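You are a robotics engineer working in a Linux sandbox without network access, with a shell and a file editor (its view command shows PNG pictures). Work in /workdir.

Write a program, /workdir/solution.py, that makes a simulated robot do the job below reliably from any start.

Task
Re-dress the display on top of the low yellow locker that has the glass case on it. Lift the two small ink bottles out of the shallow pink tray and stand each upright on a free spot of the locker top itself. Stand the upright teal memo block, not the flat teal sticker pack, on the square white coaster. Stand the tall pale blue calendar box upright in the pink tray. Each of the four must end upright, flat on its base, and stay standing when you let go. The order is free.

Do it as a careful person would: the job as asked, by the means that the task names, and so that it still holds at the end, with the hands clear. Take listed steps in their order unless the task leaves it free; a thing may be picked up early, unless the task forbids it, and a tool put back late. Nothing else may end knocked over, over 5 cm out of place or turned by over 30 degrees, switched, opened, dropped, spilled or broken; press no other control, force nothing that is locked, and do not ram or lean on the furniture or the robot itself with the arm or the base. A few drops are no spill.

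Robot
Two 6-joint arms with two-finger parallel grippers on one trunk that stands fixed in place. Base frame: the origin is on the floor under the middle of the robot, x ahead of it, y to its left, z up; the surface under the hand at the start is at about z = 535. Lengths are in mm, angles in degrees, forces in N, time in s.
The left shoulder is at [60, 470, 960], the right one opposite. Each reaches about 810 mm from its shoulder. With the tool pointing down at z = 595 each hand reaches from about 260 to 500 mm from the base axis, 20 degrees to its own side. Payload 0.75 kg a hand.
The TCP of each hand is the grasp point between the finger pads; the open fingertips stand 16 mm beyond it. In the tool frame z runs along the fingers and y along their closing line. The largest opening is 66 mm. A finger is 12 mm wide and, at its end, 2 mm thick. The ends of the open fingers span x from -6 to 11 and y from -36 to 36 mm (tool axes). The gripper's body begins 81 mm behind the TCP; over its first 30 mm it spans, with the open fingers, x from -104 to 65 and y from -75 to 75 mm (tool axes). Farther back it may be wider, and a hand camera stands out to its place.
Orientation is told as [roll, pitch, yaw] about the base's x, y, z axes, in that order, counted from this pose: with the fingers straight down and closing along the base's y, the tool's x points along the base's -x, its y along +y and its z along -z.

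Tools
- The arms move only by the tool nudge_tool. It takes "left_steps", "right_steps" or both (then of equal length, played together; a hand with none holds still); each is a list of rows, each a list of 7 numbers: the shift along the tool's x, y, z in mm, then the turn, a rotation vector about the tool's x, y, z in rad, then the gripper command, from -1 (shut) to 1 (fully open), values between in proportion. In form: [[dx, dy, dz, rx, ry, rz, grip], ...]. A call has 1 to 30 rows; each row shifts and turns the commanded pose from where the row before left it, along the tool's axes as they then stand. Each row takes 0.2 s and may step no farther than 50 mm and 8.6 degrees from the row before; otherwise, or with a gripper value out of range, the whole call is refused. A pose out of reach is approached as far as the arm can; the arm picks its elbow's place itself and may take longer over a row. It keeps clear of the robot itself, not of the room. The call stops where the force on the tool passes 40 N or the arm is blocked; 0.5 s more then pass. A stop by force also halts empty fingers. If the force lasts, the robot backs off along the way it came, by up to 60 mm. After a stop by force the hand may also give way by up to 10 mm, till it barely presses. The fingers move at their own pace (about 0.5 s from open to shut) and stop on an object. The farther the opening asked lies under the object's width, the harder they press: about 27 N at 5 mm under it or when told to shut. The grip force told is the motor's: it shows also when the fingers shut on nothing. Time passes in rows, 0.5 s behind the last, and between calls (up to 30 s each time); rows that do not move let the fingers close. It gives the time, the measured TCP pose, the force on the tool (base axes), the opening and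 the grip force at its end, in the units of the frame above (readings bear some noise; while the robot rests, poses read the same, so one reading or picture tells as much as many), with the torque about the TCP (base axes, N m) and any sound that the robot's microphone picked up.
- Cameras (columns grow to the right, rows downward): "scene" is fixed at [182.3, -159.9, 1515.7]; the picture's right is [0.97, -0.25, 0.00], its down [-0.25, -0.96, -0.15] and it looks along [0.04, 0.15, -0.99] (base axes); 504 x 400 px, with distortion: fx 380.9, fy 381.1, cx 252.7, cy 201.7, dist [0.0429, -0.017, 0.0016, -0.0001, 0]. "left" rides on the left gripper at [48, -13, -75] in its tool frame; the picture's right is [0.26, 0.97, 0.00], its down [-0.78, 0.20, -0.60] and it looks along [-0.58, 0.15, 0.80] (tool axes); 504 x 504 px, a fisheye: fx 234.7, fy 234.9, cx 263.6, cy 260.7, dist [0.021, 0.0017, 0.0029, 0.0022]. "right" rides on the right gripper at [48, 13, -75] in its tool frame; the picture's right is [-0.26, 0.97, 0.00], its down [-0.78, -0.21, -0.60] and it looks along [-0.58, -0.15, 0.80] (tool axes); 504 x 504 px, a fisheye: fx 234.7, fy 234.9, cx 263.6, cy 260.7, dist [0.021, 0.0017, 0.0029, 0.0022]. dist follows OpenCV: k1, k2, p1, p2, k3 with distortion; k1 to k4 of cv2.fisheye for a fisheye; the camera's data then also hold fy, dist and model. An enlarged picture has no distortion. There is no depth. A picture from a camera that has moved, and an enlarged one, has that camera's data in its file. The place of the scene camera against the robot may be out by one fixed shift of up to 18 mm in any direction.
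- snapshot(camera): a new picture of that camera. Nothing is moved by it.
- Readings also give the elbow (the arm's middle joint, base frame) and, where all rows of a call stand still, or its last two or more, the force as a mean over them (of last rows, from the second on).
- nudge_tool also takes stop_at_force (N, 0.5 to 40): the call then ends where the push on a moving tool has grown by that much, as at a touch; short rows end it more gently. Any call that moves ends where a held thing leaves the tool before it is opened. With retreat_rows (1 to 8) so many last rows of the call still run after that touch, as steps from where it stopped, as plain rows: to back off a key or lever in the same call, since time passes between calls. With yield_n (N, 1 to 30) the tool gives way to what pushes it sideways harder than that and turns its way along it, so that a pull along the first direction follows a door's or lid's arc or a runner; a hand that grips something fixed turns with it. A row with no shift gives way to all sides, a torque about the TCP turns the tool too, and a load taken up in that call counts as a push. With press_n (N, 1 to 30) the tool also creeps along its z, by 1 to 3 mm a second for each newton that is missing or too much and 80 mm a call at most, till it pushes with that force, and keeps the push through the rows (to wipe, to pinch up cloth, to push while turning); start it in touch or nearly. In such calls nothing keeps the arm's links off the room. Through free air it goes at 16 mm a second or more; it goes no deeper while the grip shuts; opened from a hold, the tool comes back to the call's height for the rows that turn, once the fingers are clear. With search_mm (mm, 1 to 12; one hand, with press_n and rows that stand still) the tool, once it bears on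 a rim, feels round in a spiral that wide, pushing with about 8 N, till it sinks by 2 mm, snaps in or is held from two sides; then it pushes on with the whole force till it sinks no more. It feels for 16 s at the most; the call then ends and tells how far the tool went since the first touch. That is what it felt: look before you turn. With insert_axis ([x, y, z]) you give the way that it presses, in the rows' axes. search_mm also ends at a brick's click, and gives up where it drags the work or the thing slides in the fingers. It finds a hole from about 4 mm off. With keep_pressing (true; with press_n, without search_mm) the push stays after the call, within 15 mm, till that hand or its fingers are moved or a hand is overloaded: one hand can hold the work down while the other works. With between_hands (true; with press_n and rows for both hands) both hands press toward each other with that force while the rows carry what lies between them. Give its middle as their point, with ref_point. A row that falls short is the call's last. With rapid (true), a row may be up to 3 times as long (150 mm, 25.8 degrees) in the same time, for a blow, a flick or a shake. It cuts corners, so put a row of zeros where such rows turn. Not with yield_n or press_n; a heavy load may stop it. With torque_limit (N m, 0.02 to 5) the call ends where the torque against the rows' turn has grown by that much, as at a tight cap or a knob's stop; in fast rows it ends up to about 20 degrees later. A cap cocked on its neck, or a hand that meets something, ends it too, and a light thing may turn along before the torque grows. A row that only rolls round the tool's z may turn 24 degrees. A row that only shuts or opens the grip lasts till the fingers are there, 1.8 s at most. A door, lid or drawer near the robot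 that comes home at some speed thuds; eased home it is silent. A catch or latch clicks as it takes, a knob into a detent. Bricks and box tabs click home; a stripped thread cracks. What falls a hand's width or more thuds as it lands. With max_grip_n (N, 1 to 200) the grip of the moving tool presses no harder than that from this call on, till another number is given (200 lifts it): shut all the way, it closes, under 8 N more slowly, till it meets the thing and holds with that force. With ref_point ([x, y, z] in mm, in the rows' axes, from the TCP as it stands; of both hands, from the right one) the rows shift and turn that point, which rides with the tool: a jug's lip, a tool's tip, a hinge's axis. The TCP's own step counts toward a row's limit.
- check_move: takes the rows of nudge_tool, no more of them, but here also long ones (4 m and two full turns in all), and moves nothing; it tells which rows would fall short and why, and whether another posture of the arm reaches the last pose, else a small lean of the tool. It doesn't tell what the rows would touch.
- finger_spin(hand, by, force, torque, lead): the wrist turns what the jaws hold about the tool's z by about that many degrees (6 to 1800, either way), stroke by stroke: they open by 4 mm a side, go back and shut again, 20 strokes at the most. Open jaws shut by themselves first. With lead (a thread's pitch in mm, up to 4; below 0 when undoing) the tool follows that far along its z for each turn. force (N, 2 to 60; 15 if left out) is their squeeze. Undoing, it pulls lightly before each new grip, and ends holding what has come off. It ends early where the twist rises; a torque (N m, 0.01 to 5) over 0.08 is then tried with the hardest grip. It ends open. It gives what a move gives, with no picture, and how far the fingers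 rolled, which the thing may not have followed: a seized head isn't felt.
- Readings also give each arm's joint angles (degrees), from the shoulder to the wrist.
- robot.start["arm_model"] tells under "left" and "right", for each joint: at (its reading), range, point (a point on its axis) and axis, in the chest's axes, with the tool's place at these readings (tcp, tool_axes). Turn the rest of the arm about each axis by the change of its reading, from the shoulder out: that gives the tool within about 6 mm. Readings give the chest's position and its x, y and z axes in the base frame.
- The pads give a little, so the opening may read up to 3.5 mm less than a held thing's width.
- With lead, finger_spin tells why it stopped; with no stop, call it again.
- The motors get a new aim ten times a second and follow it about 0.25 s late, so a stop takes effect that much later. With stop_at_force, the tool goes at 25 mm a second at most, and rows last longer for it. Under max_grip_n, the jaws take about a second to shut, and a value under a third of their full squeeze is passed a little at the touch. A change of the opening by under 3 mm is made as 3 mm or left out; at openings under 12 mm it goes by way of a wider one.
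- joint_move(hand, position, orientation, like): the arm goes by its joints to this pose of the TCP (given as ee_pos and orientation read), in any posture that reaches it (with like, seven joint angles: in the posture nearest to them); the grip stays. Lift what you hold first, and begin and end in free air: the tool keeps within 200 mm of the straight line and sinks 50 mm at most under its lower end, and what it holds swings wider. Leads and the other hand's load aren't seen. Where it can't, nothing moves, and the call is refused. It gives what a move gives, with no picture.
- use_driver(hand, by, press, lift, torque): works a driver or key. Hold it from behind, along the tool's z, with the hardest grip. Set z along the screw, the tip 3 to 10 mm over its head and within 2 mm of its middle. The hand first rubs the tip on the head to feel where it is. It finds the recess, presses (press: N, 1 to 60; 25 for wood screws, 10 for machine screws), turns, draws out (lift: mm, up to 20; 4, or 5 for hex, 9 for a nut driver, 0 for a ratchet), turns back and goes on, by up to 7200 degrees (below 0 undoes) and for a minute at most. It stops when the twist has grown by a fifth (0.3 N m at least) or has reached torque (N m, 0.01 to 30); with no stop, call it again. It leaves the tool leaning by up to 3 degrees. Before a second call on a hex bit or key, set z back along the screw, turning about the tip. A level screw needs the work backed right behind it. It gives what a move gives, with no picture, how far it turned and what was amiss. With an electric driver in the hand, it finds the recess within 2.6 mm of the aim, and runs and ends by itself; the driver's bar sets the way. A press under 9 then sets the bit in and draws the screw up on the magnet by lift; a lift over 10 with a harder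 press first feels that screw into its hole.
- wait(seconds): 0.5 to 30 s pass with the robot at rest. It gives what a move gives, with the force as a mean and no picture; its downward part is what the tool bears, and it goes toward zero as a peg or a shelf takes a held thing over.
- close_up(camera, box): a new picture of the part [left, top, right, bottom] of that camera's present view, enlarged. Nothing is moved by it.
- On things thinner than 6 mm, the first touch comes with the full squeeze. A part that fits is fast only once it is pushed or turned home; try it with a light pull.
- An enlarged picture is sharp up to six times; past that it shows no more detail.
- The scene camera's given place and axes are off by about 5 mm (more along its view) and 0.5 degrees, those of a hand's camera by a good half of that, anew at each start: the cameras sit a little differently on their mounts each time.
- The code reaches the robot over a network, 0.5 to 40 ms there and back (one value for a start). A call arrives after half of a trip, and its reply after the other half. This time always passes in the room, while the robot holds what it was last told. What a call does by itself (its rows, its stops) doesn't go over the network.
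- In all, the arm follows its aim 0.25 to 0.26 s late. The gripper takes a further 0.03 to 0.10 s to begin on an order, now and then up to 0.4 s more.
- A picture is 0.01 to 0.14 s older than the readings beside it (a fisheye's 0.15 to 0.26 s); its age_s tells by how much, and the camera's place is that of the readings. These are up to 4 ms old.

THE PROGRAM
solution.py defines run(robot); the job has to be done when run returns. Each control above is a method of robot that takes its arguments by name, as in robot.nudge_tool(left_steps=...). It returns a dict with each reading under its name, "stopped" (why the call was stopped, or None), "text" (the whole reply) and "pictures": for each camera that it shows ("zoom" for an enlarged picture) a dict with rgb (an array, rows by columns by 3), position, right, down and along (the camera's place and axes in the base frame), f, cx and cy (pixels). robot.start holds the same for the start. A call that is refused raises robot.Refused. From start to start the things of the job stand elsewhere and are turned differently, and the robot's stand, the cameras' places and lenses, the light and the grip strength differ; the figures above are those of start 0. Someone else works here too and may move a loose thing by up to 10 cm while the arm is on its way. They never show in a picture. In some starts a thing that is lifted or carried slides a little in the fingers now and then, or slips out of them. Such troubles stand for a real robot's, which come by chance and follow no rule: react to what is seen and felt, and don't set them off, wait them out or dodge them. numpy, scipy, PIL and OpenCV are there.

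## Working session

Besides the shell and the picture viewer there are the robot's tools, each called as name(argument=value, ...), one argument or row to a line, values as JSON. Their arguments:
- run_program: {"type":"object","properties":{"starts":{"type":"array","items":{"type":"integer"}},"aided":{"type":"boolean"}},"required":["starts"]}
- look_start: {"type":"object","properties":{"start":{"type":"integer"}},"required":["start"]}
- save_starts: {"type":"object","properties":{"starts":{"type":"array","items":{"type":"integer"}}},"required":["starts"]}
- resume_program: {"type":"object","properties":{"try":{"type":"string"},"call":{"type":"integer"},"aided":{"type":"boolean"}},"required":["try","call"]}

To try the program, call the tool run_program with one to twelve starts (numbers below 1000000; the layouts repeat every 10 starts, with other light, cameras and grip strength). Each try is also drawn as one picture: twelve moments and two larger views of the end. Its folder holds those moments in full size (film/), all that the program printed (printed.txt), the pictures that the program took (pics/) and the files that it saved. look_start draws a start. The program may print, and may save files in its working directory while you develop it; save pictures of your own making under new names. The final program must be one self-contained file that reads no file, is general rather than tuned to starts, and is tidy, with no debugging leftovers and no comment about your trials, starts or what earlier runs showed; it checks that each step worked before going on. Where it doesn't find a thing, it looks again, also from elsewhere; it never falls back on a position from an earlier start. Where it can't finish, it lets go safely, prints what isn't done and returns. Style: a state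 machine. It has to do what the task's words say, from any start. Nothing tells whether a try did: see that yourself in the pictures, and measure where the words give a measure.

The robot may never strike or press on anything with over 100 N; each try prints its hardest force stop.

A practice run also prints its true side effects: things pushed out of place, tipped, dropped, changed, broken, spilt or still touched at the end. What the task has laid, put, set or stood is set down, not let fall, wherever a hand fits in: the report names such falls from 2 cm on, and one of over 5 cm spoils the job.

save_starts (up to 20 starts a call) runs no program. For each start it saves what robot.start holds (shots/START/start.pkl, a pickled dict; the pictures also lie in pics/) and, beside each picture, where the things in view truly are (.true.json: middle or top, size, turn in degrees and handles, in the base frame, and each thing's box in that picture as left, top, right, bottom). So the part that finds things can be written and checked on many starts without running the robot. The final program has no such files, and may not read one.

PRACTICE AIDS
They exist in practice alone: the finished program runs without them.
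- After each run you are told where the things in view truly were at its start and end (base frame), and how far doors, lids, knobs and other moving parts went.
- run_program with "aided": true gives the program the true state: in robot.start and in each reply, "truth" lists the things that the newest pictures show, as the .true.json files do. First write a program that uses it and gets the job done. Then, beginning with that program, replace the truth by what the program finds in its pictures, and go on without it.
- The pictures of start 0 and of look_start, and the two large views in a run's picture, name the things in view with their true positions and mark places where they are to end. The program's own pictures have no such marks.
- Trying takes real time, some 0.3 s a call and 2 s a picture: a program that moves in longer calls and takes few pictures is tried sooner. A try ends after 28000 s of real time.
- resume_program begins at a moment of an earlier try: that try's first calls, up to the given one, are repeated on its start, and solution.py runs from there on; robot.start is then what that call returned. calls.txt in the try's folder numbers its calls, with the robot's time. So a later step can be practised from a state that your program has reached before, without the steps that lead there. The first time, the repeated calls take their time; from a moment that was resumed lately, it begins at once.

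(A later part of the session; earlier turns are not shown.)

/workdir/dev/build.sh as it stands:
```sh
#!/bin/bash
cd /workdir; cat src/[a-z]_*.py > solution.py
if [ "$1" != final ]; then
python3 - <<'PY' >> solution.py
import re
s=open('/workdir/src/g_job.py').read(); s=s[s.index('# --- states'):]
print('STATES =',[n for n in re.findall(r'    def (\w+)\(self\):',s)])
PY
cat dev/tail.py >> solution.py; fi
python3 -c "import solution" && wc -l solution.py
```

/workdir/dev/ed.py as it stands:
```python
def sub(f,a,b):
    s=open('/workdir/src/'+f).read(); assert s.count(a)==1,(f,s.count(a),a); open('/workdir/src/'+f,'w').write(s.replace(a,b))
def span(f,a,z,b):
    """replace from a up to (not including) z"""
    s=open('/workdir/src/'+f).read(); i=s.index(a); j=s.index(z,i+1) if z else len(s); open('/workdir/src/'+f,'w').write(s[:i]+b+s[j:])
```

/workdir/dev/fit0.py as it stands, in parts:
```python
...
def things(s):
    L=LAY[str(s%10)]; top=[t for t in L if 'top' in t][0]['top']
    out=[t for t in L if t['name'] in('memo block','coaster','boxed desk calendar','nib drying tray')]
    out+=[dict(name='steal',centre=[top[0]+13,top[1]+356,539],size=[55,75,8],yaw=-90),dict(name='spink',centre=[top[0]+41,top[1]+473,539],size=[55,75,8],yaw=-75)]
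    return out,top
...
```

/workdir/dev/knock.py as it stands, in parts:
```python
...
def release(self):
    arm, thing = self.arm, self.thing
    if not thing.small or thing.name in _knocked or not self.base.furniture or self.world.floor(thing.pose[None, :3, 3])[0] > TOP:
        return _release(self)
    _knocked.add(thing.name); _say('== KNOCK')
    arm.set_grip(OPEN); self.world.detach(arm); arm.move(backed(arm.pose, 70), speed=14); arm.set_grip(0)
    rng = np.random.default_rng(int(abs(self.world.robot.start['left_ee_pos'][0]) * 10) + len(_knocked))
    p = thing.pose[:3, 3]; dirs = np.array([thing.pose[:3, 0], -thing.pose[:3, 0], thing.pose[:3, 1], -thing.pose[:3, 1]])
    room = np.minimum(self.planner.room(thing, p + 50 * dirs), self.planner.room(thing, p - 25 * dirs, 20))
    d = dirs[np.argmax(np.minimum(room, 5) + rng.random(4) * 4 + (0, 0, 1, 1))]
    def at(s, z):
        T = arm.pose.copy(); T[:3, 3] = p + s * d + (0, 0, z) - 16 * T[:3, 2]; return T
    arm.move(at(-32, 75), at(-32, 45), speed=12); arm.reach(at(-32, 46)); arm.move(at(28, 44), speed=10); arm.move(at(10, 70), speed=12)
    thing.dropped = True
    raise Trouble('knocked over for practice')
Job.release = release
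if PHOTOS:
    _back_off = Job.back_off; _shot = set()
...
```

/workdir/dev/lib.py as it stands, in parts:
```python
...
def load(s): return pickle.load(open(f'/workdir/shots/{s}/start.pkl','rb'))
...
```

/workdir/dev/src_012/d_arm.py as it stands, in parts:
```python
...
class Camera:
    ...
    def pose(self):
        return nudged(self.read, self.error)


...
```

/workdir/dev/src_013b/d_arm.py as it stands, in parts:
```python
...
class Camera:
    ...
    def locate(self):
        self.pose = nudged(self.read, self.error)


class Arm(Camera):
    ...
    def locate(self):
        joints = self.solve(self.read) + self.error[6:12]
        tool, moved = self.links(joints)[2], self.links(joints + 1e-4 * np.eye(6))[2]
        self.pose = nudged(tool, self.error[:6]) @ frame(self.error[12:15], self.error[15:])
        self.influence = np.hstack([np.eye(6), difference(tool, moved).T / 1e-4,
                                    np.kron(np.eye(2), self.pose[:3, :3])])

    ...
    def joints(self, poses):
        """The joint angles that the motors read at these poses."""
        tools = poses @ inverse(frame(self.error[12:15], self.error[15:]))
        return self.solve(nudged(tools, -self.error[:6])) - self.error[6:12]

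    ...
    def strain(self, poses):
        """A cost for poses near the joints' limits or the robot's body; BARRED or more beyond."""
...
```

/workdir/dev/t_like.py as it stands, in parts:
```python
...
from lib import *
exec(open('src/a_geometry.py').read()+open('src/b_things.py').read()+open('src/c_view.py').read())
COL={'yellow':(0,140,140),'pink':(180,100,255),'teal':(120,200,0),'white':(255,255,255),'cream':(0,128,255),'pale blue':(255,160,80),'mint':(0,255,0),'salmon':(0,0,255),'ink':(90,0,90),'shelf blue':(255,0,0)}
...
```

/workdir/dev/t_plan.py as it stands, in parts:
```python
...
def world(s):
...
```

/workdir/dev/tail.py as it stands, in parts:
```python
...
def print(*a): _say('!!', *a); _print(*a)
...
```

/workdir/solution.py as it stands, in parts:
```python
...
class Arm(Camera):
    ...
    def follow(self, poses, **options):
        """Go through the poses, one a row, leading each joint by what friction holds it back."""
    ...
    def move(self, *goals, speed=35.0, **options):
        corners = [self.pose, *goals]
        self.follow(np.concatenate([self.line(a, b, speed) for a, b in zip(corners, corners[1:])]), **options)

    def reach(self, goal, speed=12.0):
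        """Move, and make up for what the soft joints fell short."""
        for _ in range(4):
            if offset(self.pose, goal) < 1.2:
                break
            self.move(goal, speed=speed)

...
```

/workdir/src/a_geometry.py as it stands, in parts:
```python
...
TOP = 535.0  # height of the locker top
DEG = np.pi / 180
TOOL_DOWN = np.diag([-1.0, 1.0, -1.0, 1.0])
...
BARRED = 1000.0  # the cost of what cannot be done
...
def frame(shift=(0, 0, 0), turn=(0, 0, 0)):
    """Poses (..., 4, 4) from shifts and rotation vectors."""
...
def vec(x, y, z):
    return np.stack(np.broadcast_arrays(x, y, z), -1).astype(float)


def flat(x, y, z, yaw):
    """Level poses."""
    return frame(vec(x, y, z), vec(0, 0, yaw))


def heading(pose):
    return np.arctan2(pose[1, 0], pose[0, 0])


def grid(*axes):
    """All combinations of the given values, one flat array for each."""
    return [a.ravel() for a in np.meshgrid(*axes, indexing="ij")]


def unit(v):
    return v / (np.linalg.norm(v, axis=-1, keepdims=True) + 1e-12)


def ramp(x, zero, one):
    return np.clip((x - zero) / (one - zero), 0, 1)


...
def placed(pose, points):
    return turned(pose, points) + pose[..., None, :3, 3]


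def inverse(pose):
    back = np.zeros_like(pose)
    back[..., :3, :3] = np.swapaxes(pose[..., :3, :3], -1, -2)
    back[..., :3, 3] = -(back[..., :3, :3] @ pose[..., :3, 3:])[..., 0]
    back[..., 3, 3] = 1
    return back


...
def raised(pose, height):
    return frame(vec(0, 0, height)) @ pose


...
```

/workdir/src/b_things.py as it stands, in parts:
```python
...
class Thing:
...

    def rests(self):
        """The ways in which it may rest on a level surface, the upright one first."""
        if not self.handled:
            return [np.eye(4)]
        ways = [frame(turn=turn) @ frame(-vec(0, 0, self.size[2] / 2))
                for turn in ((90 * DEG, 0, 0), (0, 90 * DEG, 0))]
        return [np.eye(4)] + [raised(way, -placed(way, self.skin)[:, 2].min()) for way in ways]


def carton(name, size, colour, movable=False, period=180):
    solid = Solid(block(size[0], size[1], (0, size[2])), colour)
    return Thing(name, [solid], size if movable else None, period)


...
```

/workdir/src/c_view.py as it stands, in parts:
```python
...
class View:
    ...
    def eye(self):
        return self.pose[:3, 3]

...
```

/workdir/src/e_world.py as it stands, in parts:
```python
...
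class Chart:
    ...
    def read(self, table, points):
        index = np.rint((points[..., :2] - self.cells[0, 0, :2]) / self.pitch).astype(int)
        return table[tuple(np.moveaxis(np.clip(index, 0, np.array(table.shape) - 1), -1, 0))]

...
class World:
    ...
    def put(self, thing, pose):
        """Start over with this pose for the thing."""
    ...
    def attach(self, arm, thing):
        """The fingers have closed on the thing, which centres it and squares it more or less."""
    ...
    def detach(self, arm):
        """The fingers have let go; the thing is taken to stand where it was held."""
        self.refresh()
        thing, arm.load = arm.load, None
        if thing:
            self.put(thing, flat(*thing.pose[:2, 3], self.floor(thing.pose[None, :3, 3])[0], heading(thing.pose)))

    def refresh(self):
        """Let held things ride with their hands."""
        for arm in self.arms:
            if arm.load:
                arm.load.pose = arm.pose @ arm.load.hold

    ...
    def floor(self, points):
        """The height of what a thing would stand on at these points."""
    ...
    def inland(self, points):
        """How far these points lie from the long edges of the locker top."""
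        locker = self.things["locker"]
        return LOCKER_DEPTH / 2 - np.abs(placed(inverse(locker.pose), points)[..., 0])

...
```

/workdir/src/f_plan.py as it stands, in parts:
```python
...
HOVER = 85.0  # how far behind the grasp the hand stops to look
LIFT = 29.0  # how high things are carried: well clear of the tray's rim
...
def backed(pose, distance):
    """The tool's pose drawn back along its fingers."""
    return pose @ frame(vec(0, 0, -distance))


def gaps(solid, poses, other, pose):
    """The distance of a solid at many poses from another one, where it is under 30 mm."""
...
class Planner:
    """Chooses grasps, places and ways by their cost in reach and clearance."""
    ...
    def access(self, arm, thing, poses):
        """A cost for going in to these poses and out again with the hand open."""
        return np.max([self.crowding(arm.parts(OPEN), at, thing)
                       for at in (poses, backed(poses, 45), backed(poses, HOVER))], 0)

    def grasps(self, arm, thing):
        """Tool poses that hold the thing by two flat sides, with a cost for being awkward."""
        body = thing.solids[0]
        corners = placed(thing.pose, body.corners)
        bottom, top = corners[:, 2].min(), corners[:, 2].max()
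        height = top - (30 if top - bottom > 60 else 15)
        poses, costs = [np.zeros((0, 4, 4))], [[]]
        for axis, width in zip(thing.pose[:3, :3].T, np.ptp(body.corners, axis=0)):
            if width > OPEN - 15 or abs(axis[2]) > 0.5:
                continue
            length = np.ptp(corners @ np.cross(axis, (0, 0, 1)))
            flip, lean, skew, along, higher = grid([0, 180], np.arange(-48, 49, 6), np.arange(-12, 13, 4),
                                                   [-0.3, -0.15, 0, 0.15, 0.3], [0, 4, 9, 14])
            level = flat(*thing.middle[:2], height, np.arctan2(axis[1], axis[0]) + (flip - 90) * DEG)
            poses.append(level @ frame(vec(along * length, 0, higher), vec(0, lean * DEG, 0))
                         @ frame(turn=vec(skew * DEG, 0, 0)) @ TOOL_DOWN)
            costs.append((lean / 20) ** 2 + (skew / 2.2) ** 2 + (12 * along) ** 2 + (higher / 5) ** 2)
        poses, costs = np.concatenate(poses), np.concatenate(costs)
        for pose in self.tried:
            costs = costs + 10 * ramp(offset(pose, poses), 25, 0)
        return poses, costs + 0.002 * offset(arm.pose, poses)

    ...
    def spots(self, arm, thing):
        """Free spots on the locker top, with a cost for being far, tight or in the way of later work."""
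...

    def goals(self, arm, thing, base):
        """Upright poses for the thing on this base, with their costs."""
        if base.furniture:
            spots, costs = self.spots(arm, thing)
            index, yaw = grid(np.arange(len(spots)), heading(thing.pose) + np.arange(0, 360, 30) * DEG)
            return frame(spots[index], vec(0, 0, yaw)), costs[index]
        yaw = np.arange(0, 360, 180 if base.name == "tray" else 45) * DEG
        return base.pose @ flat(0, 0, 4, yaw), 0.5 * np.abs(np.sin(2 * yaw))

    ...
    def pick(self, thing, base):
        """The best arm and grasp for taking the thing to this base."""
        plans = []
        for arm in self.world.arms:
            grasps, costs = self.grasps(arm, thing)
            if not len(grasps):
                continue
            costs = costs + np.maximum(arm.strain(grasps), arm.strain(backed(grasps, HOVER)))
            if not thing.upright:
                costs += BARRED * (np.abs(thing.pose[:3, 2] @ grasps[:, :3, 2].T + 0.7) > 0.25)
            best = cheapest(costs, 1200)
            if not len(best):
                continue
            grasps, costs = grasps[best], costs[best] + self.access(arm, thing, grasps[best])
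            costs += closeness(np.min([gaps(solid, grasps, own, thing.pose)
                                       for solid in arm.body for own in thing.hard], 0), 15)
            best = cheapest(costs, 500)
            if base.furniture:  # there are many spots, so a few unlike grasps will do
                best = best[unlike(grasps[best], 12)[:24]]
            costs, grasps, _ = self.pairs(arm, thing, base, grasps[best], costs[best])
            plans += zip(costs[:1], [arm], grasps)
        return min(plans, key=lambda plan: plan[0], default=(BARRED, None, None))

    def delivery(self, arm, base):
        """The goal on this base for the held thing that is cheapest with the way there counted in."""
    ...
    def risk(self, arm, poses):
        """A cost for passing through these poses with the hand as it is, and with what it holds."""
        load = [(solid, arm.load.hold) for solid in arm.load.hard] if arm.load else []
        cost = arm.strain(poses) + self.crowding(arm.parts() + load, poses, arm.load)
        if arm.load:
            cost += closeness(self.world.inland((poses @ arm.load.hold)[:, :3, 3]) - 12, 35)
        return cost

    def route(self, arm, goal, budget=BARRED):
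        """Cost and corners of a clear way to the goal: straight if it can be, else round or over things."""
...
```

```bash
cd /workdir && cp -r src dev/src_015 && python3 - <<'E'
exec(open('dev/ed.py').read())
sub('b_things.py','''        return [np.eye(4)] + [raised(way, -placed(way, self.skin)[:, 2].min()) for way in ways]
''','''        return [np.eye(4), *self.grounded(np.array(ways))]

    def stances(self):
        """The ways to set it down: upright or, for a bottle that hangs askew, on an edge that it rocks back from."""
        up = self.pose[2, :3]
        tilts = np.array([0, 12, 24] if self.small and up[2] < np.cos(25 * DEG) else [0]) * DEG
        return self.grounded(frame(turn=unit(np.cross(up, (0, 0, 1))) * tilts[:, None]))

    def grounded(self, ways):
        return raised(ways, -placed(ways, self.skin)[..., 2].min(-1))
''')
sub('f_plan.py','''            index, yaw = grid(np.arange(len(spots)), heading(thing.pose) + np.arange(0, 360, 30) * DEG)
            return frame(spots[index], vec(0, 0, yaw)), costs[index]
''','''            stances = thing.stances()
            index, yaw, tilt = grid(np.arange(len(spots)), heading(thing.pose) + np.arange(0, 360, 30) * DEG,
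                                    np.arange(len(stances)))
            return frame(spots[index], vec(0, 0, yaw)) @ stances[tilt], costs[index] + 3 * tilt ** 2
''')
sub('f_plan.py','''                costs += BARRED * (np.abs(thing.pose[:3, 2] @ grasps[:, :3, 2].T + 0.7) > 0.25)
''','''                along = -grasps[:, :3, 2] @ thing.pose[:3, 2]
                costs += 60 * ramp(along, 0.7, 0.3) + BARRED * (along < 0.3)
''')
E
export OMP_NUM_THREADS=1 OPENBLAS_NUM_THREADS=1; time python3 dev/t_lying.py 6 2>&1 | tail -5
```

```text
pick 0.26666666666666666 ok 0.26666666666666666 upright at once 0.26666666666666666 in tray 0.5 costs [50.2 67.5 90.8] dt 0.27233052686666664
-180 3/11 | -135 2/4 | -90 4/13 | -45 1/4 | 0 0/8 | 45 2/6 | 90 2/4 | 135 2/10 | 
real	0m39.023s
user	1m7.583s
sys	0m0.916s
```

```bash
cd /workdir && cat > dev/t_ly2.py <<'E'
src=open('/workdir/dev/t_lying.py').read().split("def case")[0]; exec(src)
def setup(s,k):
    rng=np.random.default_rng(s*100+k); w=world(s); P=Planner(w); t=w.things['white-capped bottle']; t.handled=True; tr=w.things['tray']
    for arm in w.arms: arm.locate()
    for _ in range(500):
        p=tr.pose[:3,3]+np.r_[rng.uniform(-130,130,2),0]; p[2]=w.floor(p[None])[0]; yaw=rng.uniform(0,6.28); t.pose=flat(*p,yaw)@t.rests()[1+(rng.random()<.3)]
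        if all(gaps(s_,t.pose[None],h,x.pose)[0]>(-.5 if x is tr else 3) for x in w.known if x is not t and not x.furniture for h in x.hard for s_ in t.hard) and w.inland(p[None])[0]>40 and w.chart.read(w.chart.to_clutter,p)>40 and p[0]-w.things['locker'].pose[0,3]<100: break
    return w,P,t,p
if __name__=='__main__':
  for s in range(10):
    for k in range(3):
        w,P,t,p=setup(s,k); d=t.pose[:3,2]; out=[]
        for arm in w.arms:
            g,c=P.grasps(arm,t); lean=np.degrees(np.arcsin(-g[:,:3,2]@d)); keep=(lean>-5)&(c<30); g,c,lean=g[keep],c[keep],lean[keep]
            a=arm.strain(g)<BARRED; b=a&(arm.strain(backed(g,HOVER))<BARRED)
            cc=b.copy()
            if b.any(): cc[b]=P.access(arm,t,g[b])<BARRED
            m=lambda x:'%3.0f'%lean[x].max() if x.any() else '  -'
            out.append('%s r%3.0f az%4.0f %s %s %s'%(arm.name[0],np.linalg.norm((p-arm.shoulder)[:2]),(np.degrees(np.arctan2(d[1],d[0])-np.arctan2(*(p-arm.shoulder)[1::-1]))+180)%360-180,m(a),m(b),m(cc)))
        print(s,k,p,' | '.join(out),'cost %.0f'%P.pick(t,w.things['locker'])[0])
E
export OMP_NUM_THREADS=1 OPENBLAS_NUM_THREADS=1; time python3 dev/t_ly2.py 2>&1 | head -40
```

```text
0 0 [377.3 -42.9 535. ] l r603 az  -8   -   -   - | r r532 az-120   8   8   8 cost 1000
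0 1 [369.1 -38.9 535. ] l r595 az  21   -   -   - | r r530 az -93   4   4   4 cost 1000
0 2 [ 304.  -208.4  535. ] l r721 az   3   -   -   - | r r358 az-114  42  42  36 cost 71
1 0 [478.2 -52.9 535. ] l r670 az-114   -   -   - | r r591 az 149   -   -   - cost 1000
1 1 [ 470.3 -114.6  535. ] l r714 az-113   -   -   - | r r543 az 151   -   -   - cost 1000
1 2 [ 483.2 -144.9  535. ] l r747 az   5   -   -   - | r r534 az -88   4   4   - cost 1000
2 0 [419.4  -5.4 535. ] l r596 az-130   -   -   - | r r587 az 125   -   -   - cost 1000
2 1 [450.6 -64.5 535. ] l r662 az 140   -   -   - | r r563 az  40   -   -   - cost 1000
2 2 [ 412.4 -128.5  535. ] l r695 az-143   -   -   - | r r491 az 114  24  24   8 cost 1000
3 0 [ 332.7 -181.9  535. ] l r707 az -21   -   -   - | r r397 az-135  42  42   6 cost 1000
3 1 [427.9 -18.4 535. ] l r612 az  88   -   -   - | r r583 az -15   -   -   - cost 1000
3 2 [301.3  35.3 535. ] l r497 az 152  36  36  36 | r r560 az  27   -   -   - cost 52
4 0 [313.8 -68.9 535. ] l r596 az -34   -   -   - | r r475 az-156  36  36  36 cost 64
4 1 [312.7   4.1 535. ] l r530 az -12   -   -   - | r r537 az-136   -   -   - cost 1000
4 2 [330.8  -2.1 535. ] l r544 az  57   -   -   - | r r541 az -63   -   -   - cost 1000
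5 0 [361.4  -6.  535. ] l r563 az-160   -   -   - | r r553 az  85   -   -   - cost 1000
5 1 [253.5 -39.3 535. ] l r545 az 145   -   -   - | r r472 az  10   6   6   6 cost 1000
5 2 [ 439.3 -155.5  535. ] l r732 az -28   -   -   - | r r493 az-127  30  30  18 cost 1000
6 0 [383.4 -33.8 535. ] l r599 az-165   -   -   - | r r543 az  84   8   8   8 cost 1000
6 1 [269.9 -27.9 535. ] l r540 az 151   -   -   - | r r489 az  20   0   0   0 cost 1000
6 2 [259.6 -53.3 535. ] l r560 az -85   -   -   - | r r462 az 142  12  12  12 cost 1000
7 0 [ 473.1 -302.8  535. ] l r876 az-169   -   -   - | r r445 az 107  36  36  36 cost 63
7 1 [ 488.9 -187.4  539. ] l r785 az  80   -   -   - | r r514 az -10   -   -   - cost 1000
7 2 [ 360.6 -274.2  535. ] l r803 az-173   -   -   - | r r359 az  86  36  36   8 cost 1000
8 0 [ 273.5 -281.7  535. ] l r781 az 153   -   -   - | r r285 az  38  36  36  36 cost 89
8 1 [ 429.5 -146.5  535. ] l r719 az  95   -   -   - | r r491 az  -6   0   0   0 cost 1000
8 2 [ 444.3 -178.5  535. ] l r754 az  94   -   -   - | r r482 az  -2   6   6   6 cost 1000
9 0 [ 400.1 -167.9  535. ] l r723 az-101   -   -   - | r r455 az 155  41  41  41 cost 59
9 1 [ 374.4 -152.4  535. ] l r697 az  -9   -   -   - | r r447 az-118  42  42  42 cost 44
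9 2 [ 427.  -188.2  535. ] l r754 az-156   -   -   - | r r463 az 105  36  36  36 cost 61
real	0m17.902s
user	0m17.418s
sys	0m0.476s
```

```bash
cd /workdir && python3 - <<'E'
exec(open('dev/ed.py').read())
span('b_things.py','    def rests(self):','\n\ndef carton','''    def tilted(self, turns):
        """Its poses on a level surface when it is turned about its middle like this."""
        ways = frame(turn=np.multiply(turns, DEG)) @ frame(-vec(0, 0, self.size[2] / 2))
        return raised(ways, -placed(ways, self.skin)[..., 2].min(-1))

    def rests(self):
        """The ways in which it may be found, the upright one first."""
        return self.tilted([(0, 0, 0), (90, 0, 0), (0, 90, 0)]) if self.handled else np.eye(4)[None]

    def stances(self):
        """The ways to set it down. A bottle that hangs askew rocks upright from an edge, or is laid on its side."""
        axis = np.cross(self.pose[2, :3], (0, 0, 1))
        axis = np.sign(axis) * (np.arange(3) == np.argmax(np.abs(axis)))
        askew = self.small and self.pose[2, 2] < np.cos(25 * DEG)
        return self.tilted(np.outer([0, 12, 24, 90] if askew else [0], axis))
''')
sub('f_plan.py','''            return frame(spots[index], vec(0, 0, yaw)) @ stances[tilt], costs[index] + 3 * tilt ** 2
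''','''            goals, costs = frame(spots[index], vec(0, 0, yaw)) @ stances[tilt], costs[index] + 3 * tilt ** 2
            lying = goals[:, 2, 2] < 0.5
            costs[lying] += 40 + self.second_grasp(arm, thing, goals[lying])
            return goals, costs
''')
sub('f_plan.py','''    def goals(self, arm, thing, base):
        """Upright poses for the thing on this base, with their costs."""
''','''    def second_grasp(self, arm, thing, poses):
        """A cost for taking a bottle that lies at these poses from over its cap, so that it can be stood up."""
        middles = placed(poses, thing.solids[0].centre[None])[:, 0] + (0, 0, 4)
        tools = (frame(middles, vec(0, 0, np.arctan2(poses[:, 1, 2], poses[:, 0, 2])))
                 @ frame(turn=(0, 36 * DEG, 0)) @ flat(0, 0, 0, np.pi) @ TOOL_DOWN)
        costs = arm.strain(tools)
        within = costs < BARRED
        if within.any():
            costs[within] += self.access(arm, thing, tools[within])
        return costs

    def goals(self, arm, thing, base):
        """Poses for the thing on this base, with their costs."""
''')
sub('f_plan.py','''                along = -grasps[:, :3, 2] @ thing.pose[:3, 2]
                costs += 60 * ramp(along, 0.7, 0.3) + BARRED * (along < 0.3)
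''','''                costs += 40 * ramp(grasps[:, :3, 2] @ thing.pose[:3, 2], -0.65, -0.3)
''')
sub('e_world.py','''        """The fingers have let go; the thing is taken to stand where it was held."""
        self.refresh()
        thing, arm.load = arm.load, None
        if thing:
            self.put(thing, flat(*thing.pose[:2, 3], self.floor(thing.pose[None, :3, 3])[0], heading(thing.pose)))
''','''        """The fingers have let go; the thing is taken to rest where it was held."""
        self.refresh()
        thing, arm.load = arm.load, None
        if thing:
            stance = thing.stances()[0 if thing.pose[2, 2] > 0.7 else -1]
            spot = thing.pose @ inverse(stance)
            self.put(thing, flat(*spot[:2, 3], self.floor(spot[None, :3, 3])[0], heading(spot)) @ stance)
''')
E
cat > dev/t_ly3.py <<'E'
src=open('/workdir/dev/t_ly2.py').read().split("if __name__")[0]; exec(src)
def case(a):
    w,P,t,p=setup(*a); out=dict(a=a,p=p,r=min(np.linalg.norm((p-x.shoulder)[:2]) for x in w.arms),steps=[],ok=False); L=w.things['locker']
    for n in range(4):
        t0=time.process_time(); cost,arm,g=P.pick(t,L)
        if cost>=BARRED: out['steps'].append('nopick'); break
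        if P.route(arm,backed(g,HOVER))[0]>=BARRED: out['steps'].append('noroute'); break
        P.tried.append(g)
        arm.read=g; arm.locate(); arm.opening=41 if abs(t.pose[2,1])>.5 else 33; w.attach(arm,t); arm.read=raised(g,TOP+LIFT-t.bottom); arm.locate(); w.refresh()
        goal=P.delivery(arm,L)
        if goal is None: out['steps'].append('nogoal'); break
        e=goal@inverse(t.hold)
        out['steps'].append('%s c%.0f lean%.0f>%.0f tilt%.0f %s %.0fs'%(arm.name[0],cost,np.degrees(np.arccos(-g[2,2])),np.degrees(np.arccos(-e[2,2])),np.degrees(np.arccos(goal[2,2].clip(-1,1))),goal[:2,3].round(),time.process_time()-t0))
        arm.read=e; arm.locate(); w.detach(arm); arm.opening=66; arm.read=backed(e,100); arm.locate()
        if t.upright: out['ok']=True; break
    return out
if __name__=='__main__':
    with mp.Pool(2) as p: R=p.map(case,[(s,k) for s in range(10) for k in range(int(sys.argv[1]))])
    for r in R[:int(sys.argv[2])]: print(r['a'],r['p'][:2].round(),'r%.0f'%r['r'],' | '.join(r['steps']))
    print('ok',np.mean([r['ok'] for r in R]),'ok r<540',np.mean([r['ok'] for r in R if r['r']<540]))
E
export OMP_NUM_THREADS=1 OPENBLAS_NUM_THREADS=1; time python3 dev/t_ly3.py 3 30 2>&1 | head -50
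```

```text
(0, 0) [377. -43.] r532 r c172 lean24>24 tilt90 [ 289. -278.] 1s | r c46 lean36>30 tilt24 [ 461. -277.] 3s
(0, 1) [369. -39.] r530 r c189 lean18>18 tilt90 [ 396. -286.] 3s | r c39 lean42>24 tilt24 [ 468. -279.] 4s
(0, 2) [ 304. -208.] r358 r c59 lean30>36 tilt24 [ 461. -277.] 1s
(1, 0) [478. -53.] r591 nopick
(1, 1) [ 470. -115.] r543 nopick
(1, 2) [ 483. -145.] r534 nopick
(2, 0) [419.  -5.] r587 nopick
(2, 1) [451. -64.] r563 nopick
(2, 2) [ 412. -129.] r491 nopick
(3, 0) [ 333. -182.] r397 r c185 lean18>18 tilt90 [ 351. -345.] 3s | r c74 lean30>36 tilt24 [ 320. -258.] 11s
(3, 1) [428. -18.] r583 nopick
(3, 2) [301.  35.] r497 l c42 lean36>30 tilt24 [333. 269.] 1s
(4, 0) [314. -69.] r475 r c54 lean36>30 tilt24 [ 397. -309.] 1s
(4, 1) [313.   4.] r530 l c139 lean18>18 tilt90 [429. 479.] 1s | l c31 lean36>30 tilt24 [462. 556.] 2s
(4, 2) [331.  -2.] r541 nopick
(5, 0) [361.  -6.] r553 nopick
(5, 1) [254. -39.] r472 nopick
(5, 2) [ 439. -155.] r493 nopick
(6, 0) [383. -34.] r543 nopick
(6, 1) [270. -28.] r489 r c183 lean13>12 tilt90 [ 290. -293.] 1s | r c58 lean30>36 tilt24 [ 459. -203.] 21s
(6, 2) [260. -53.] r462 r c186 lean0>0 tilt90 [ 434. -206.] 2s | r c48 lean36>30 tilt24 [ 459. -187.] 4s
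(7, 0) [ 473. -303.] r445 r c60 lean30>36 tilt24 [ 359. -103.] 3s
(7, 1) [ 489. -187.] r514 nopick
(7, 2) [ 361. -274.] r359 nopick
(8, 0) [ 274. -282.] r285 r c72 lean24>42 tilt24 [ 312. -369.] 2s
(8, 1) [ 429. -146.] r491 r c153 lean12>12 tilt90 [ 336. -328.] 1s | r c80 lean25>42 tilt24 [ 284. -277.] 19s
(8, 2) [ 444. -179.] r482 r c148 lean13>12 tilt90 [ 253. -272.] 1s | r c39 lean36>30 tilt24 [ 334. -356.] 2s
(9, 0) [ 400. -168.] r455 r c46 lean30>36 tilt24 [ 329. -321.] 19s
(9, 1) [ 374. -152.] r447 r c35 lean36>30 tilt24 [ 380. -278.] 1s
(9, 2) [ 427. -188.] r463 r c48 lean30>36 tilt24 [ 349. -245.] 5s
ok 0.5333333333333333 ok r<540 0.7272727272727273
real	1m12.125s
user	1m55.144s
sys	0m2.521s
```

```bash
cd /workdir && python3 - <<'E'
exec(open('dev/ed.py').read())
sub('f_plan.py','''        body = thing.solids[0]
        corners = placed(thing.pose, body.corners)
''','''        corners = placed(thing.pose, thing.solids[0].corners)
''')
sub('f_plan.py','zip(thing.pose[:3, :3].T, np.ptp(body.corners, axis=0))','zip(thing.pose[:3, :3].T, thing.size)')
E
sed -i 's/and p\[0\]-w.things\[.locker.\].pose\[0,3\]<100: break/and p[0]-w.things["locker"].pose[0,3]<80 and min(np.linalg.norm((p-x.shoulder)[:2]) for x in w.arms)<520: break/' dev/t_ly2.py
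export OMP_NUM_THREADS=1 OPENBLAS_NUM_THREADS=1; time python3 dev/t_ly3.py 5 50 2>&1 | cut -c1-130 | grep -v '^([0-9], [0-9]) \[[^]]*\] r[0-9]* [rl] c[0-9]* lean[0-9>]* tilt24' | head -50;  python3 dev/t_ly2.py | grep 'cost 1000'
```

```text
/workdir/dev/t_ly3.py:13: RuntimeWarning: invalid value encountered in arccos
  out['steps'].append('%s c%.0f lean%.0f>%.0f tilt%.0f %s %.0fs'%(arm.name[0],cost,np.degrees(np.arccos(-g[2,2])),np.degrees(np.ar
(0, 1) [ 379. -279.] r372 r c182 lean7>6 tilt90 [ 431. -281.] 1s | r c44 lean42>36 tilt12 [ 465. -281.] 6s
(0, 3) [ 258. -224.] r316 r c149 lean12>12 tilt90 [ 257. -185.] 1s | r c40 lean36>30 tilt24 [ 445. -276.] 1s
(1, 0) [ 326. -174.] r398 r c131 lean6>6 tilt90 [ 346. -256.] 1s | r c40 lean30>36 tilt24 [ 317. -308.] 9s
(1, 1) [ 347. -200.] r394 r c147 lean4>2 tilt90 [ 348. -269.] 1s | r c46 lean30>36 tilt24 [ 333. -309.] 9s
(1, 2) [ 465. -166.] r506 nopick
(2, 0) [ 412. -172.] r462 nopick
(2, 1) [ 388. -151.] r457 nopick
(2, 2) [ 412. -129.] r491 nopick
(2, 3) [ 396. -114.] r489 nopick
(2, 4) [329. -94.] r462 nopick
(3, 0) [ 333. -182.] r397 nopick
(3, 3) [ 301. -191.] r369 nopick
(3, 4) [ 372. -172.] r432 nopick
(4, 1) [306.  13.] r519 noroute
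(4, 2) [314. -22.] r515 r c155 lean14>13 tilt90 [ 381. -269.] 0s | r c33 lean36>30 tilt24 [ 335. -227.] 7s
(4, 3) [308.  16.] r518 noroute
(5, 0) [ 473. -180.] r505 nopick
(5, 1) [254. -39.] r472 nopick
(5, 2) [ 439. -155.] r493 nopick
(5, 3) [ 448. -189.] r480 nopick
(5, 4) [ 271. -182.] r357 noroute
(6, 0) [ 445. -133.] r511 r c200 lean7>6 tilt90 [ 401. -244.] 1s | r c56 lean36>30 tilt24 [280. -39.] 5s
(6, 1) [270. -28.] r489 r c183 lean13>12 tilt90 [ 290. -293.] 1s | r c58 lean30>36 tilt24 [ 459. -203.] 20s
(6, 2) [260. -53.] r462 noroute
(6, 4) [ 420. -204.] r447 r c166 lean24>24 tilt90 [ 286. -295.] 9s | r c47 lean36>30 tilt24 [281. -55.] 3s
(7, 1) [ 489. -187.] r514 nopick
(7, 2) [ 361. -274.] r359 nopick
(7, 3) [ 409. -309.] r384 r c171 lean7>6 tilt90 [ 369. -134.] 3s | r c107 lean24>42 tilt24 [ 328. -103.] 2s
(8, 1) [ 429. -146.] r491 r c153 lean12>12 tilt90 [ 336. -328.] 1s | r c80 lean25>42 tilt24 [ 284. -277.] 19s
(8, 2) [ 444. -179.] r482 r c148 lean13>12 tilt90 [ 276. -272.] 1s | noroute
(8, 4) [269. -53.] r466 r c151 lean0>nan tilt90 [ 466. -203.] 1s | r c40 lean36>30 tilt24 [ 302. -308.] 22s
(9, 3) [ 407. -147.] r473 r c124 lean12>12 tilt90 [ 368. -215.] 1s | r c47 lean30>36 tilt24 [ 396. -263.] 7s
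ok 0.6 ok r<540 0.6
1 2 [ 464.8 -165.8  535. ] l r754 az 180   -   -   - | r r506 az  85   -   -   - cost 1000
2 0 [ 412.3 -171.8  535. ] l r732 az  76   -   -   - | r r462 az -26   6   6   6 cost 1000
2 1 [ 387.6 -150.7  535. ] l r702 az-101   -   -   - | r r457 az 152  41  36  18 cost 1000
2 2 [ 412.4 -128.5  535. ] l r695 az-143   -   -   - | r r491 az 114  24  24   - cost 1000
3 0 [ 332.7 -181.9  535. ] l r707 az -21   -   -   - | r r397 az-135  42  42   6 cost 1000
5 0 [ 473.3 -180.2  535. ] l r771 az 176   -   -   - | r r505 az  84   -   -   - cost 1000
5 1 [253.5 -39.3 535. ] l r545 az 145   -   -   - | r r472 az  10   6   6   6 cost 1000
5 2 [ 439.3 -155.5  535. ] l r732 az -28   -   -   - | r r493 az-127  30  30  18 cost 1000
7 1 [ 488.9 -187.4  539. ] l r785 az  80   -   -   - | r r514 az -10   -   -   - cost 1000
7 2 [ 360.6 -274.2  535. ] l r803 az-173   -   -   - | r r359 az  86  36  36   - cost 1000
real	2m24.030s
user	3m48.520s
sys	0m3.576s
```

```bash
cd /workdir && cat > /tmp/d.py <<'E'
src=open('/workdir/dev/t_ly2.py').read().split("if __name__")[0]; exec(src)
for a in ((2,0),(2,1),(2,4),(3,0),(3,3),(3,4),(5,1),(5,2),(5,3),(7,2),(4,1),(5,4),(6,2)):
    w,P,t,p=setup(*a); L=w.things['locker']; arm=min(w.arms,key=lambda x:np.linalg.norm(p-x.shoulder)); 
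    g,c=P.grasps(arm,t); s1=np.maximum(arm.strain(g),arm.strain(backed(g,HOVER))); ok=s1<BARRED; g=g[ok]; ac=P.access(arm,t,g) if len(g) else np.zeros(0)
    goals,gc=P.goals(arm,t,L); ly=goals[:,2,2]<.5
    cost,arm2,gg=P.pick(t,L)
    print(a,p[:2].round(),'grasps',ok.sum(),'access',(ac<BARRED).sum(),'min %.0f'%(ac.min() if len(ac) else -1),'spots',len(goals)//48,'lying goals',(gc[ly]<BARRED).sum(),'pick %.0f'%cost, *(['route',P.route(arm2,backed(gg,HOVER))[0],'risk',P.risk(arm2,backed(gg,HOVER+np.array([40,20,0,-40,-85]))),'q',arm2.joints(gg)/DEG] if cost<BARRED else []))
E
export OMP_NUM_THREADS=1 OPENBLAS_NUM_THREADS=1; python3 /tmp/d.py 2>&1 | head -30
```

```text
(2, 0) [ 412. -172.] grasps 1012 access 29 min 8 spots 137 lying goals 1 pick 1000
(2, 1) [ 388. -151.] grasps 1169 access 289 min 1 spots 137 lying goals 1 pick 1000
(2, 4) [329. -94.] grasps 1005 access 320 min 0 spots 137 lying goals 1 pick 1000
(3, 0) [ 333. -182.] grasps 1771 access 445 min 0 spots 106 lying goals 5 pick 1000
(3, 3) [ 301. -191.] grasps 1055 access 395 min 0 spots 106 lying goals 2 pick 1000
(3, 4) [ 372. -172.] grasps 1337 access 0 min 1388 spots 106 lying goals 2 pick 1000
(5, 1) [254. -39.] grasps 549 access 47 min 0 spots 90 lying goals 1 pick 1000
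(5, 2) [ 439. -155.] grasps 266 access 2 min 21 spots 90 lying goals 2 pick 1000
(5, 3) [ 448. -189.] grasps 439 access 13 min 11 spots 90 lying goals 1 pick 1000
(7, 2) [ 361. -274.] grasps 2545 access 0 min 1581 spots 118 lying goals 2 pick 1000
(4, 1) [306.  13.] grasps 8 access 8 min 0 spots 200 lying goals 161 pick 172 route 1000.0 risk [2575.9 1619.5    6.6    4.1   19.6] q [-65.3   9.9  67.5  22.5  18.2  90.9]
(5, 4) [ 271. -182.] grasps 1529 access 3 min 27 spots 90 lying goals 2 pick 147 route 1000.0 risk [1174.7    3.8    3.8    6.5   38.9] q [ 62.3  11.4  77.8 -21.2  45.  168.4]
(6, 2) [260. -53.] grasps 265 access 195 min 0 spots 114 lying goals 8 pick 185 route 1000.0 risk [2306.2 1330.9    3.3    6.3   14.8] q [  64.7   11.3   74.2  -15.8   15.8 -127.3]
```

```bash
cd /workdir && python3 - <<'E'
s=open('dev/knock.py').read()
s=s[:s.index('if PHOTOS')]
s=s.replace("arm.move(at(-32, 75), at(-32, 45), speed=12); arm.reach(at(-32, 46)); arm.move(at(28, 44), speed=10); arm.move(at(10, 70), speed=12)",
"arm.move(at(-32, 75), at(-32, 50), speed=12); arm.reach(at(-32, 50)); arm.follow(np.array([at(-10, 50), at(20, 49), at(28, 52), at(20, 70)])); arm.move(at(10, 80), speed=12)")
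open('dev/knock.py','w').write(s)
E
dev/build.sh; cat dev/knock.py >> solution.py
```

```text
1801 solution.py
```

run_program(
  starts=[50,51,54,59],
  aided=true,
)

```text
start 50: the program ran to its end; ended at 450 s after 259 calls; force stops 0; side effects: none; picture: runs/016_start50/film.png
truly, at the start (base frame, mm): ink bottle middle [375.0, -190.0, 567.0], turned -166.0 degrees; near locker top top [370.0, -190.0, 535.0], turned -90.0 degrees; ink bottle middle [357.0, -122.0, 567.0], turned -166.0 degrees; memo block middle [470.0, 173.0, 585.0], turned 67.0 degrees; coaster middle [270.0, 66.0, 537.0], turned -160.0 degrees; boxed desk calendar middle [297.0, -354.0, 590.0], turned 4.0 degrees; nib drying tray middle [366.0, -156.0, 542.0], turned -76.0 degrees; candy pouch middle [605.0, -262.0, 750.0], turned -91.0 degrees; wooden bookmark middle [470.0, 35.0, 640.0], turned -90.0 degrees; wooden bookmark middle [473.0, 35.0, 640.0], turned -90.0 degrees; wooden bookmark middle [476.0, 35.0, 640.0], turned -90.0 degrees; display glass middle [460.0, 35.0, 600.0], turned 0.0 degrees; candy pouch middle [671.0, -267.0, 750.0], turned -91.0 degrees; candy pouch middle [604.0, -134.0, 750.0], turned -89.0 degrees; wooden bookmark middle [519.0, -74.0, 633.0], turned -90.0 degrees; enamel pin box middle [440.0, -490.0, 574.0], turned -88.0 degrees
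truly, at the end (base frame, mm): ink bottle middle [437.0, -342.0, 563.0], turned -43.0 degrees; near locker top top [370.0, -190.0, 535.0], turned -90.0 degrees; ink bottle middle [485.0, -262.0, 563.0], turned 171.0 degrees; memo block middle [269.0, 64.0, 589.0], turned 20.0 degrees; coaster middle [270.0, 66.0, 537.0], turned -160.0 degrees; boxed desk calendar middle [367.0, -154.0, 594.0], turned 105.0 degrees; nib drying tray middle [366.0, -156.0, 542.0], turned -76.0 degrees; guest book middle [340.0, 450.0, 559.0], turned -86.0 degrees; glass display case lid middle [409.0, -630.0, 633.0], turned to -0.0 degrees (shut 0.0, open 100.0); enamel pin box middle [360.0, -490.0, 554.0], turned -91.0 degrees; guest book middle [340.0, 450.0, 543.0], turned -90.0 degrees; enamel pin box middle [440.0, -490.0, 574.0], turned -88.0 degrees; enamel pin box middle [390.0, -580.0, 571.0], turned -85.0 degrees; prompt card deck middle [530.0, 425.0, 589.0], turned -90.0 degrees; glass display case middle [410.0, -630.0, 582.0], turned -90.0 degrees; prompt card deck middle [530.0, 515.0, 589.0], turned -90.0 degrees
truly, parts that move: glass display case lid turns from 0 (shut) to 100 (open) degrees: -0 at the start, -0 to -0 on the way, -0 at the end; near locker third door turns from 0 (shut) to 105 (open) degrees: 0 at the start, 0 to 0 on the way, 0 at the end; near locker second door turns from 0 (shut) to 105 (open) degrees: 0 at the start, 0 to 0 on the way, 0 at the end
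release: knocked over for practice
release: knocked over for practice

start 51: the program ran to its end; ended at 491 s after 301 calls; force stops 0; side effects: none; picture: runs/016_start51/film.png
truly, at the start (base frame, mm): ink bottle middle [381.0, -101.0, 567.0], turned -131.0 degrees; near locker top top [420.0, -140.0, 535.0], turned -90.0 degrees; ink bottle middle [329.0, -55.0, 567.0], turned -131.0 degrees; memo block middle [538.0, 235.0, 585.0], turned 161.0 degrees; coaster middle [315.0, 111.0, 537.0], turned 70.0 degrees; boxed desk calendar middle [477.0, -250.0, 590.0], turned 158.0 degrees; nib drying tray middle [355.0, -78.0, 542.0], turned -41.0 degrees; wooden bookmark middle [520.0, 85.0, 640.0], turned -90.0 degrees; wooden bookmark middle [523.0, 85.0, 640.0], turned -90.0 degrees; wooden bookmark middle [526.0, 85.0, 640.0], turned -90.0 degrees; candy pouch middle [655.0, -212.0, 750.0], turned -91.0 degrees; display glass middle [510.0, 85.0, 600.0], turned 0.0 degrees; sticker pack middle [433.0, 216.0, 539.0], turned -90.0 degrees; candy pouch middle [654.0, -84.0, 750.0], turned -89.0 degrees; candy pouch middle [721.0, -217.0, 750.0], turned -91.0 degrees; wooden bookmark middle [569.0, -24.0, 633.0], turned -90.0 degrees
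truly, at the end (base frame, mm): ink bottle middle [340.0, -298.0, 563.0], turned 47.0 degrees; near locker top top [420.0, -140.0, 535.0], turned -90.0 degrees; ink bottle middle [326.0, -219.0, 563.0], turned -171.0 degrees; memo block middle [318.0, 110.0, 589.0], turned 71.0 degrees; coaster middle [316.0, 110.0, 537.0], turned 70.0 degrees; boxed desk calendar middle [355.0, -78.0, 594.0], turned 138.0 degrees; nib drying tray middle [355.0, -78.0, 542.0], turned -41.0 degrees; guest book middle [390.0, 500.0, 559.0], turned -86.0 degrees; glass display case lid middle [459.0, -580.0, 633.0], turned to -0.0 degrees (shut 0.0, open 100.0); guest book middle [390.0, 500.0, 543.0], turned -90.0 degrees; enamel pin box middle [410.0, -440.0, 554.0], turned -91.0 degrees; enamel pin box middle [440.0, -530.0, 571.0], turned -85.0 degrees; enamel pin box middle [490.0, -440.0, 574.0], turned -88.0 degrees; sticker pack middle [461.0, 333.0, 539.0], turned -75.0 degrees; glass display case middle [460.0, -580.0, 582.0], turned -90.0 degrees; prompt card deck middle [580.0, 475.0, 589.0], turned -90.0 degrees
truly, parts that move: glass display case lid turns from 0 (shut) to 100 (open) degrees: -0 at the start, -0 to -0 on the way, -0 at the end; near locker second door turns from 0 (shut) to 105 (open) degrees: 0 at the start, 0 to 0 on the way, 0 at the end; near locker third door turns from 0 (shut) to 105 (open) degrees: 0 at the start, 0 to 0 on the way, 0 at the end
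release: knocked over for practice
carry: the white-capped bottle does not sit in the fingers as it did
release: knocked over for practice

start 54: the program ran to its end; ended at 472 s after 271 calls; force stops 0; side effects: none; picture: runs/016_start54/film.png
truly, at the start (base frame, mm): ink bottle middle [374.0, -128.0, 567.0], turned 149.0 degrees; near locker top top [420.0, -140.0, 535.0], turned -90.0 degrees; ink bottle middle [410.0, -68.0, 567.0], turned 149.0 degrees; memo block middle [548.0, 188.0, 585.0], turned -57.0 degrees; coaster middle [391.0, 111.0, 537.0], turned -64.0 degrees; boxed desk calendar middle [534.0, -263.0, 590.0], turned 141.0 degrees; nib drying tray middle [392.0, -98.0, 542.0], turned -121.0 degrees; candy pouch middle [655.0, -212.0, 750.0], turned -91.0 degrees; wooden bookmark middle [520.0, 85.0, 640.0], turned -90.0 degrees; wooden bookmark middle [523.0, 85.0, 640.0], turned -90.0 degrees; wooden bookmark middle [526.0, 85.0, 640.0], turned -90.0 degrees; candy pouch middle [654.0, -84.0, 750.0], turned -89.0 degrees; enamel pin box middle [490.0, -440.0, 574.0], turned -88.0 degrees; candy pouch middle [721.0, -217.0, 750.0], turned -91.0 degrees; wooden bookmark middle [569.0, -24.0, 633.0], turned -90.0 degrees; wooden bookmark middle [571.0, -24.0, 632.0], turned -90.0 degrees
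truly, at the end (base frame, mm): ink bottle middle [338.0, -251.0, 563.0], turned -115.0 degrees; near locker top top [420.0, -140.0, 535.0], turned -90.0 degrees; ink bottle middle [401.0, -316.0, 563.0], turned 23.0 degrees; memo block middle [393.0, 109.0, 589.0], turned -109.0 degrees; coaster middle [391.0, 110.0, 537.0], turned -64.0 degrees; boxed desk calendar middle [392.0, -96.0, 594.0], turned 59.0 degrees; nib drying tray middle [392.0, -98.0, 542.0], turned -121.0 degrees; glass display case lid middle [459.0, -580.0, 633.0], turned to -0.0 degrees (shut 0.0, open 100.0); guest book middle [390.0, 500.0, 559.0], turned -86.0 degrees; enamel pin box middle [410.0, -440.0, 554.0], turned -91.0 degrees; enamel pin box middle [440.0, -530.0, 571.0], turned -85.0 degrees; guest book middle [390.0, 500.0, 543.0], turned -90.0 degrees; enamel pin box middle [490.0, -440.0, 574.0], turned -88.0 degrees; glass display case middle [460.0, -580.0, 582.0], turned -90.0 degrees; sticker pack middle [461.0, 333.0, 539.0], turned -75.0 degrees; enamel pin box middle [420.0, -630.0, 546.0], turned -96.0 degrees
truly, parts that move: glass display case lid turns from 0 (shut) to 100 (open) degrees: -0 at the start, -0 to -0 on the way, -0 at the end; near locker second door turns from 0 (shut) to 105 (open) degrees: 0 at the start, 0 to 0 on the way, 0 at the end; near locker third door turns from 0 (shut) to 105 (open) degrees: 0 at the start, 0 to 0 on the way, 0 at the end
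release: knocked over for practice
release: knocked over for practice

start 59: the program ran to its end; ended at 457 s after 274 calls; force stops 0; side effects: none; picture: runs/016_start59/film.png
truly, at the start (base frame, mm): ink bottle middle [319.0, -79.0, 567.0], turned 110.0 degrees; near locker top top [420.0, -140.0, 535.0], turned -90.0 degrees; ink bottle middle [385.0, -55.0, 567.0], turned 110.0 degrees; memo block middle [552.0, 197.0, 585.0], turned 29.0 degrees; coaster middle [361.0, 82.0, 537.0], turned -10.0 degrees; boxed desk calendar middle [530.0, -156.0, 590.0], turned 84.0 degrees; nib drying tray middle [352.0, -67.0, 542.0], turned -160.0 degrees; candy pouch middle [655.0, -212.0, 750.0], turned -91.0 degrees; wooden bookmark middle [520.0, 85.0, 640.0], turned -90.0 degrees; wooden bookmark middle [523.0, 85.0, 640.0], turned -90.0 degrees; wooden bookmark middle [526.0, 85.0, 640.0], turned -90.0 degrees; candy pouch middle [721.0, -217.0, 750.0], turned -91.0 degrees; candy pouch middle [654.0, -84.0, 750.0], turned -89.0 degrees; display glass middle [510.0, 85.0, 600.0], turned 0.0 degrees; enamel pin box middle [490.0, -440.0, 574.0], turned -88.0 degrees; sticker pack middle [433.0, 216.0, 539.0], turned -90.0 degrees
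truly, at the end (base frame, mm): ink bottle middle [436.0, -252.0, 563.0], turned -21.0 degrees; near locker top top [420.0, -140.0, 535.0], turned -90.0 degrees; ink bottle middle [357.0, -221.0, 563.0], turned 23.0 degrees; memo block middle [362.0, 79.0, 589.0], turned 34.0 degrees; coaster middle [361.0, 82.0, 537.0], turned -10.0 degrees; boxed desk calendar middle [352.0, -64.0, 594.0], turned 21.0 degrees; nib drying tray middle [352.0, -67.0, 542.0], turned -160.0 degrees; guest book middle [390.0, 500.0, 559.0], turned -86.0 degrees; glass display case lid middle [459.0, -580.0, 633.0], turned to -0.0 degrees (shut 0.0, open 100.0); guest book middle [390.0, 500.0, 543.0], turned -90.0 degrees; enamel pin box middle [410.0, -440.0, 554.0], turned -91.0 degrees; enamel pin box middle [440.0, -530.0, 571.0], turned -85.0 degrees; enamel pin box middle [490.0, -440.0, 574.0], turned -88.0 degrees; sticker pack middle [461.0, 333.0, 539.0], turned -75.0 degrees; glass display case middle [460.0, -580.0, 582.0], turned -90.0 degrees; prompt card deck middle [580.0, 475.0, 589.0], turned -90.0 degrees
truly, parts that move: glass display case lid turns from 0 (shut) to 100 (open) degrees: -0 at the start, -0 to -0 on the way, -0 at the end; near locker second door turns from 0 (shut) to 105 (open) degrees: 0 at the start, 0 to 0 on the way, 0 at the end; near locker third door turns from 0 (shut) to 105 (open) degrees: 0 at the start, 0 to 0 on the way, 0 at the end
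release: knocked over for practice
release: knocked over for practice
approach: the fingers could not be set round the memo block
```

```bash
cd /workdir && cat > dev/tilts.py <<'E'
import sys,pickle,glob,numpy as np
for run in sys.argv[1:]:
  for d in sorted(glob.glob('/workdir/runs/'+run+'*')):
    D=pickle.load(open(d+'/log.pkl','rb')); last={}; out=[]
    for i,(n,k,r) in enumerate(D['log'],1):
        T=[x for x in r.get('truth',[]) if x['name']=='ink bottle']
        if len(T)!=2: continue
        key=sorted(int(round(x['tilt']/8)) for x in T)
        if key!=last: out.append('#%d:%s'%(i,'/'.join('%d@%d'%(x['tilt'],x['foot_top_z'][0]) for x in T if x['tilt']>3) or '0')); last=key
    print(d[-11:],' '.join(out))
E
python3 dev/tilts.py 016; grep -h -E '^pick.*bottle|^!!|KNOCK' runs/016_start5[01]/log.txt | cut -c1-170
```

```text
016_start50 #1:0
016_start51 #1:0 #137:5@546 #141:18@538 #148:0
016_start54 #1:0
016_start59 #1:0
pick black-capped bottle 1.0s cost 10.5 right at [ 376.  -168.6  539. ] tool z [-0.03, 0.1, -0.99] q [39.8 14.  79.9 13.5 24.1 95.5]
== KNOCK
!! release: knocked over for practice
pick black-capped bottle 0.9s cost 13.4 right at [ 415.8 -303.4  535.1] tool z [-0.14, -0.16, -0.98] q [ 26.5  13.7  78.2  -9.4  38.6 160.2]
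pick white-capped bottle 0.8s cost 9.2 right at [ 360.  -107.6  539.1] tool z [-0.06, 0.2, -0.98] q [45.2 12.5 74.6 24.3 26.  91.6]
== KNOCK
!! release: knocked over for practice
pick white-capped bottle 1.1s cost 14.7 right at [ 481.5 -208.8  535. ] tool z [0.31, -0.04, -0.95] q [  36.3   10.2   71.2  -40.    22.  -105.5]
pick black-capped bottle 0.9s cost 20.8 right at [380.5 -98.6 539. ] tool z [0.05, 0.05, -1.0] q [ 48.7  10.   62.2  -0.4  37.2 -90.8]
== KNOCK
!! release: knocked over for practice
pick black-capped bottle 0.7s cost 19.0 right at [ 386.2 -305.4  535. ] tool z [0.38, -0.16, -0.91] q [  38.8   16.4  100.9 -106.7   25.1  157.3]
pick white-capped bottle 0.6s cost 16.5 right at [328.4 -53.1 538.6] tool z [0.13, 0.16, -0.98] q [57.6 12.4 70.9 -5.2 22.4 11. ]
!! carry: the white-capped bottle does not sit in the fingers as it did
== KNOCK
!! release: knocked over for practice
pick white-capped bottle 0.8s cost 14.0 right at [ 287.4 -183.8  535. ] tool z [-0.04, -0.1, -0.99] q [ 51.7  16.6  88.5  -4.9  26.7 -14. ]
```

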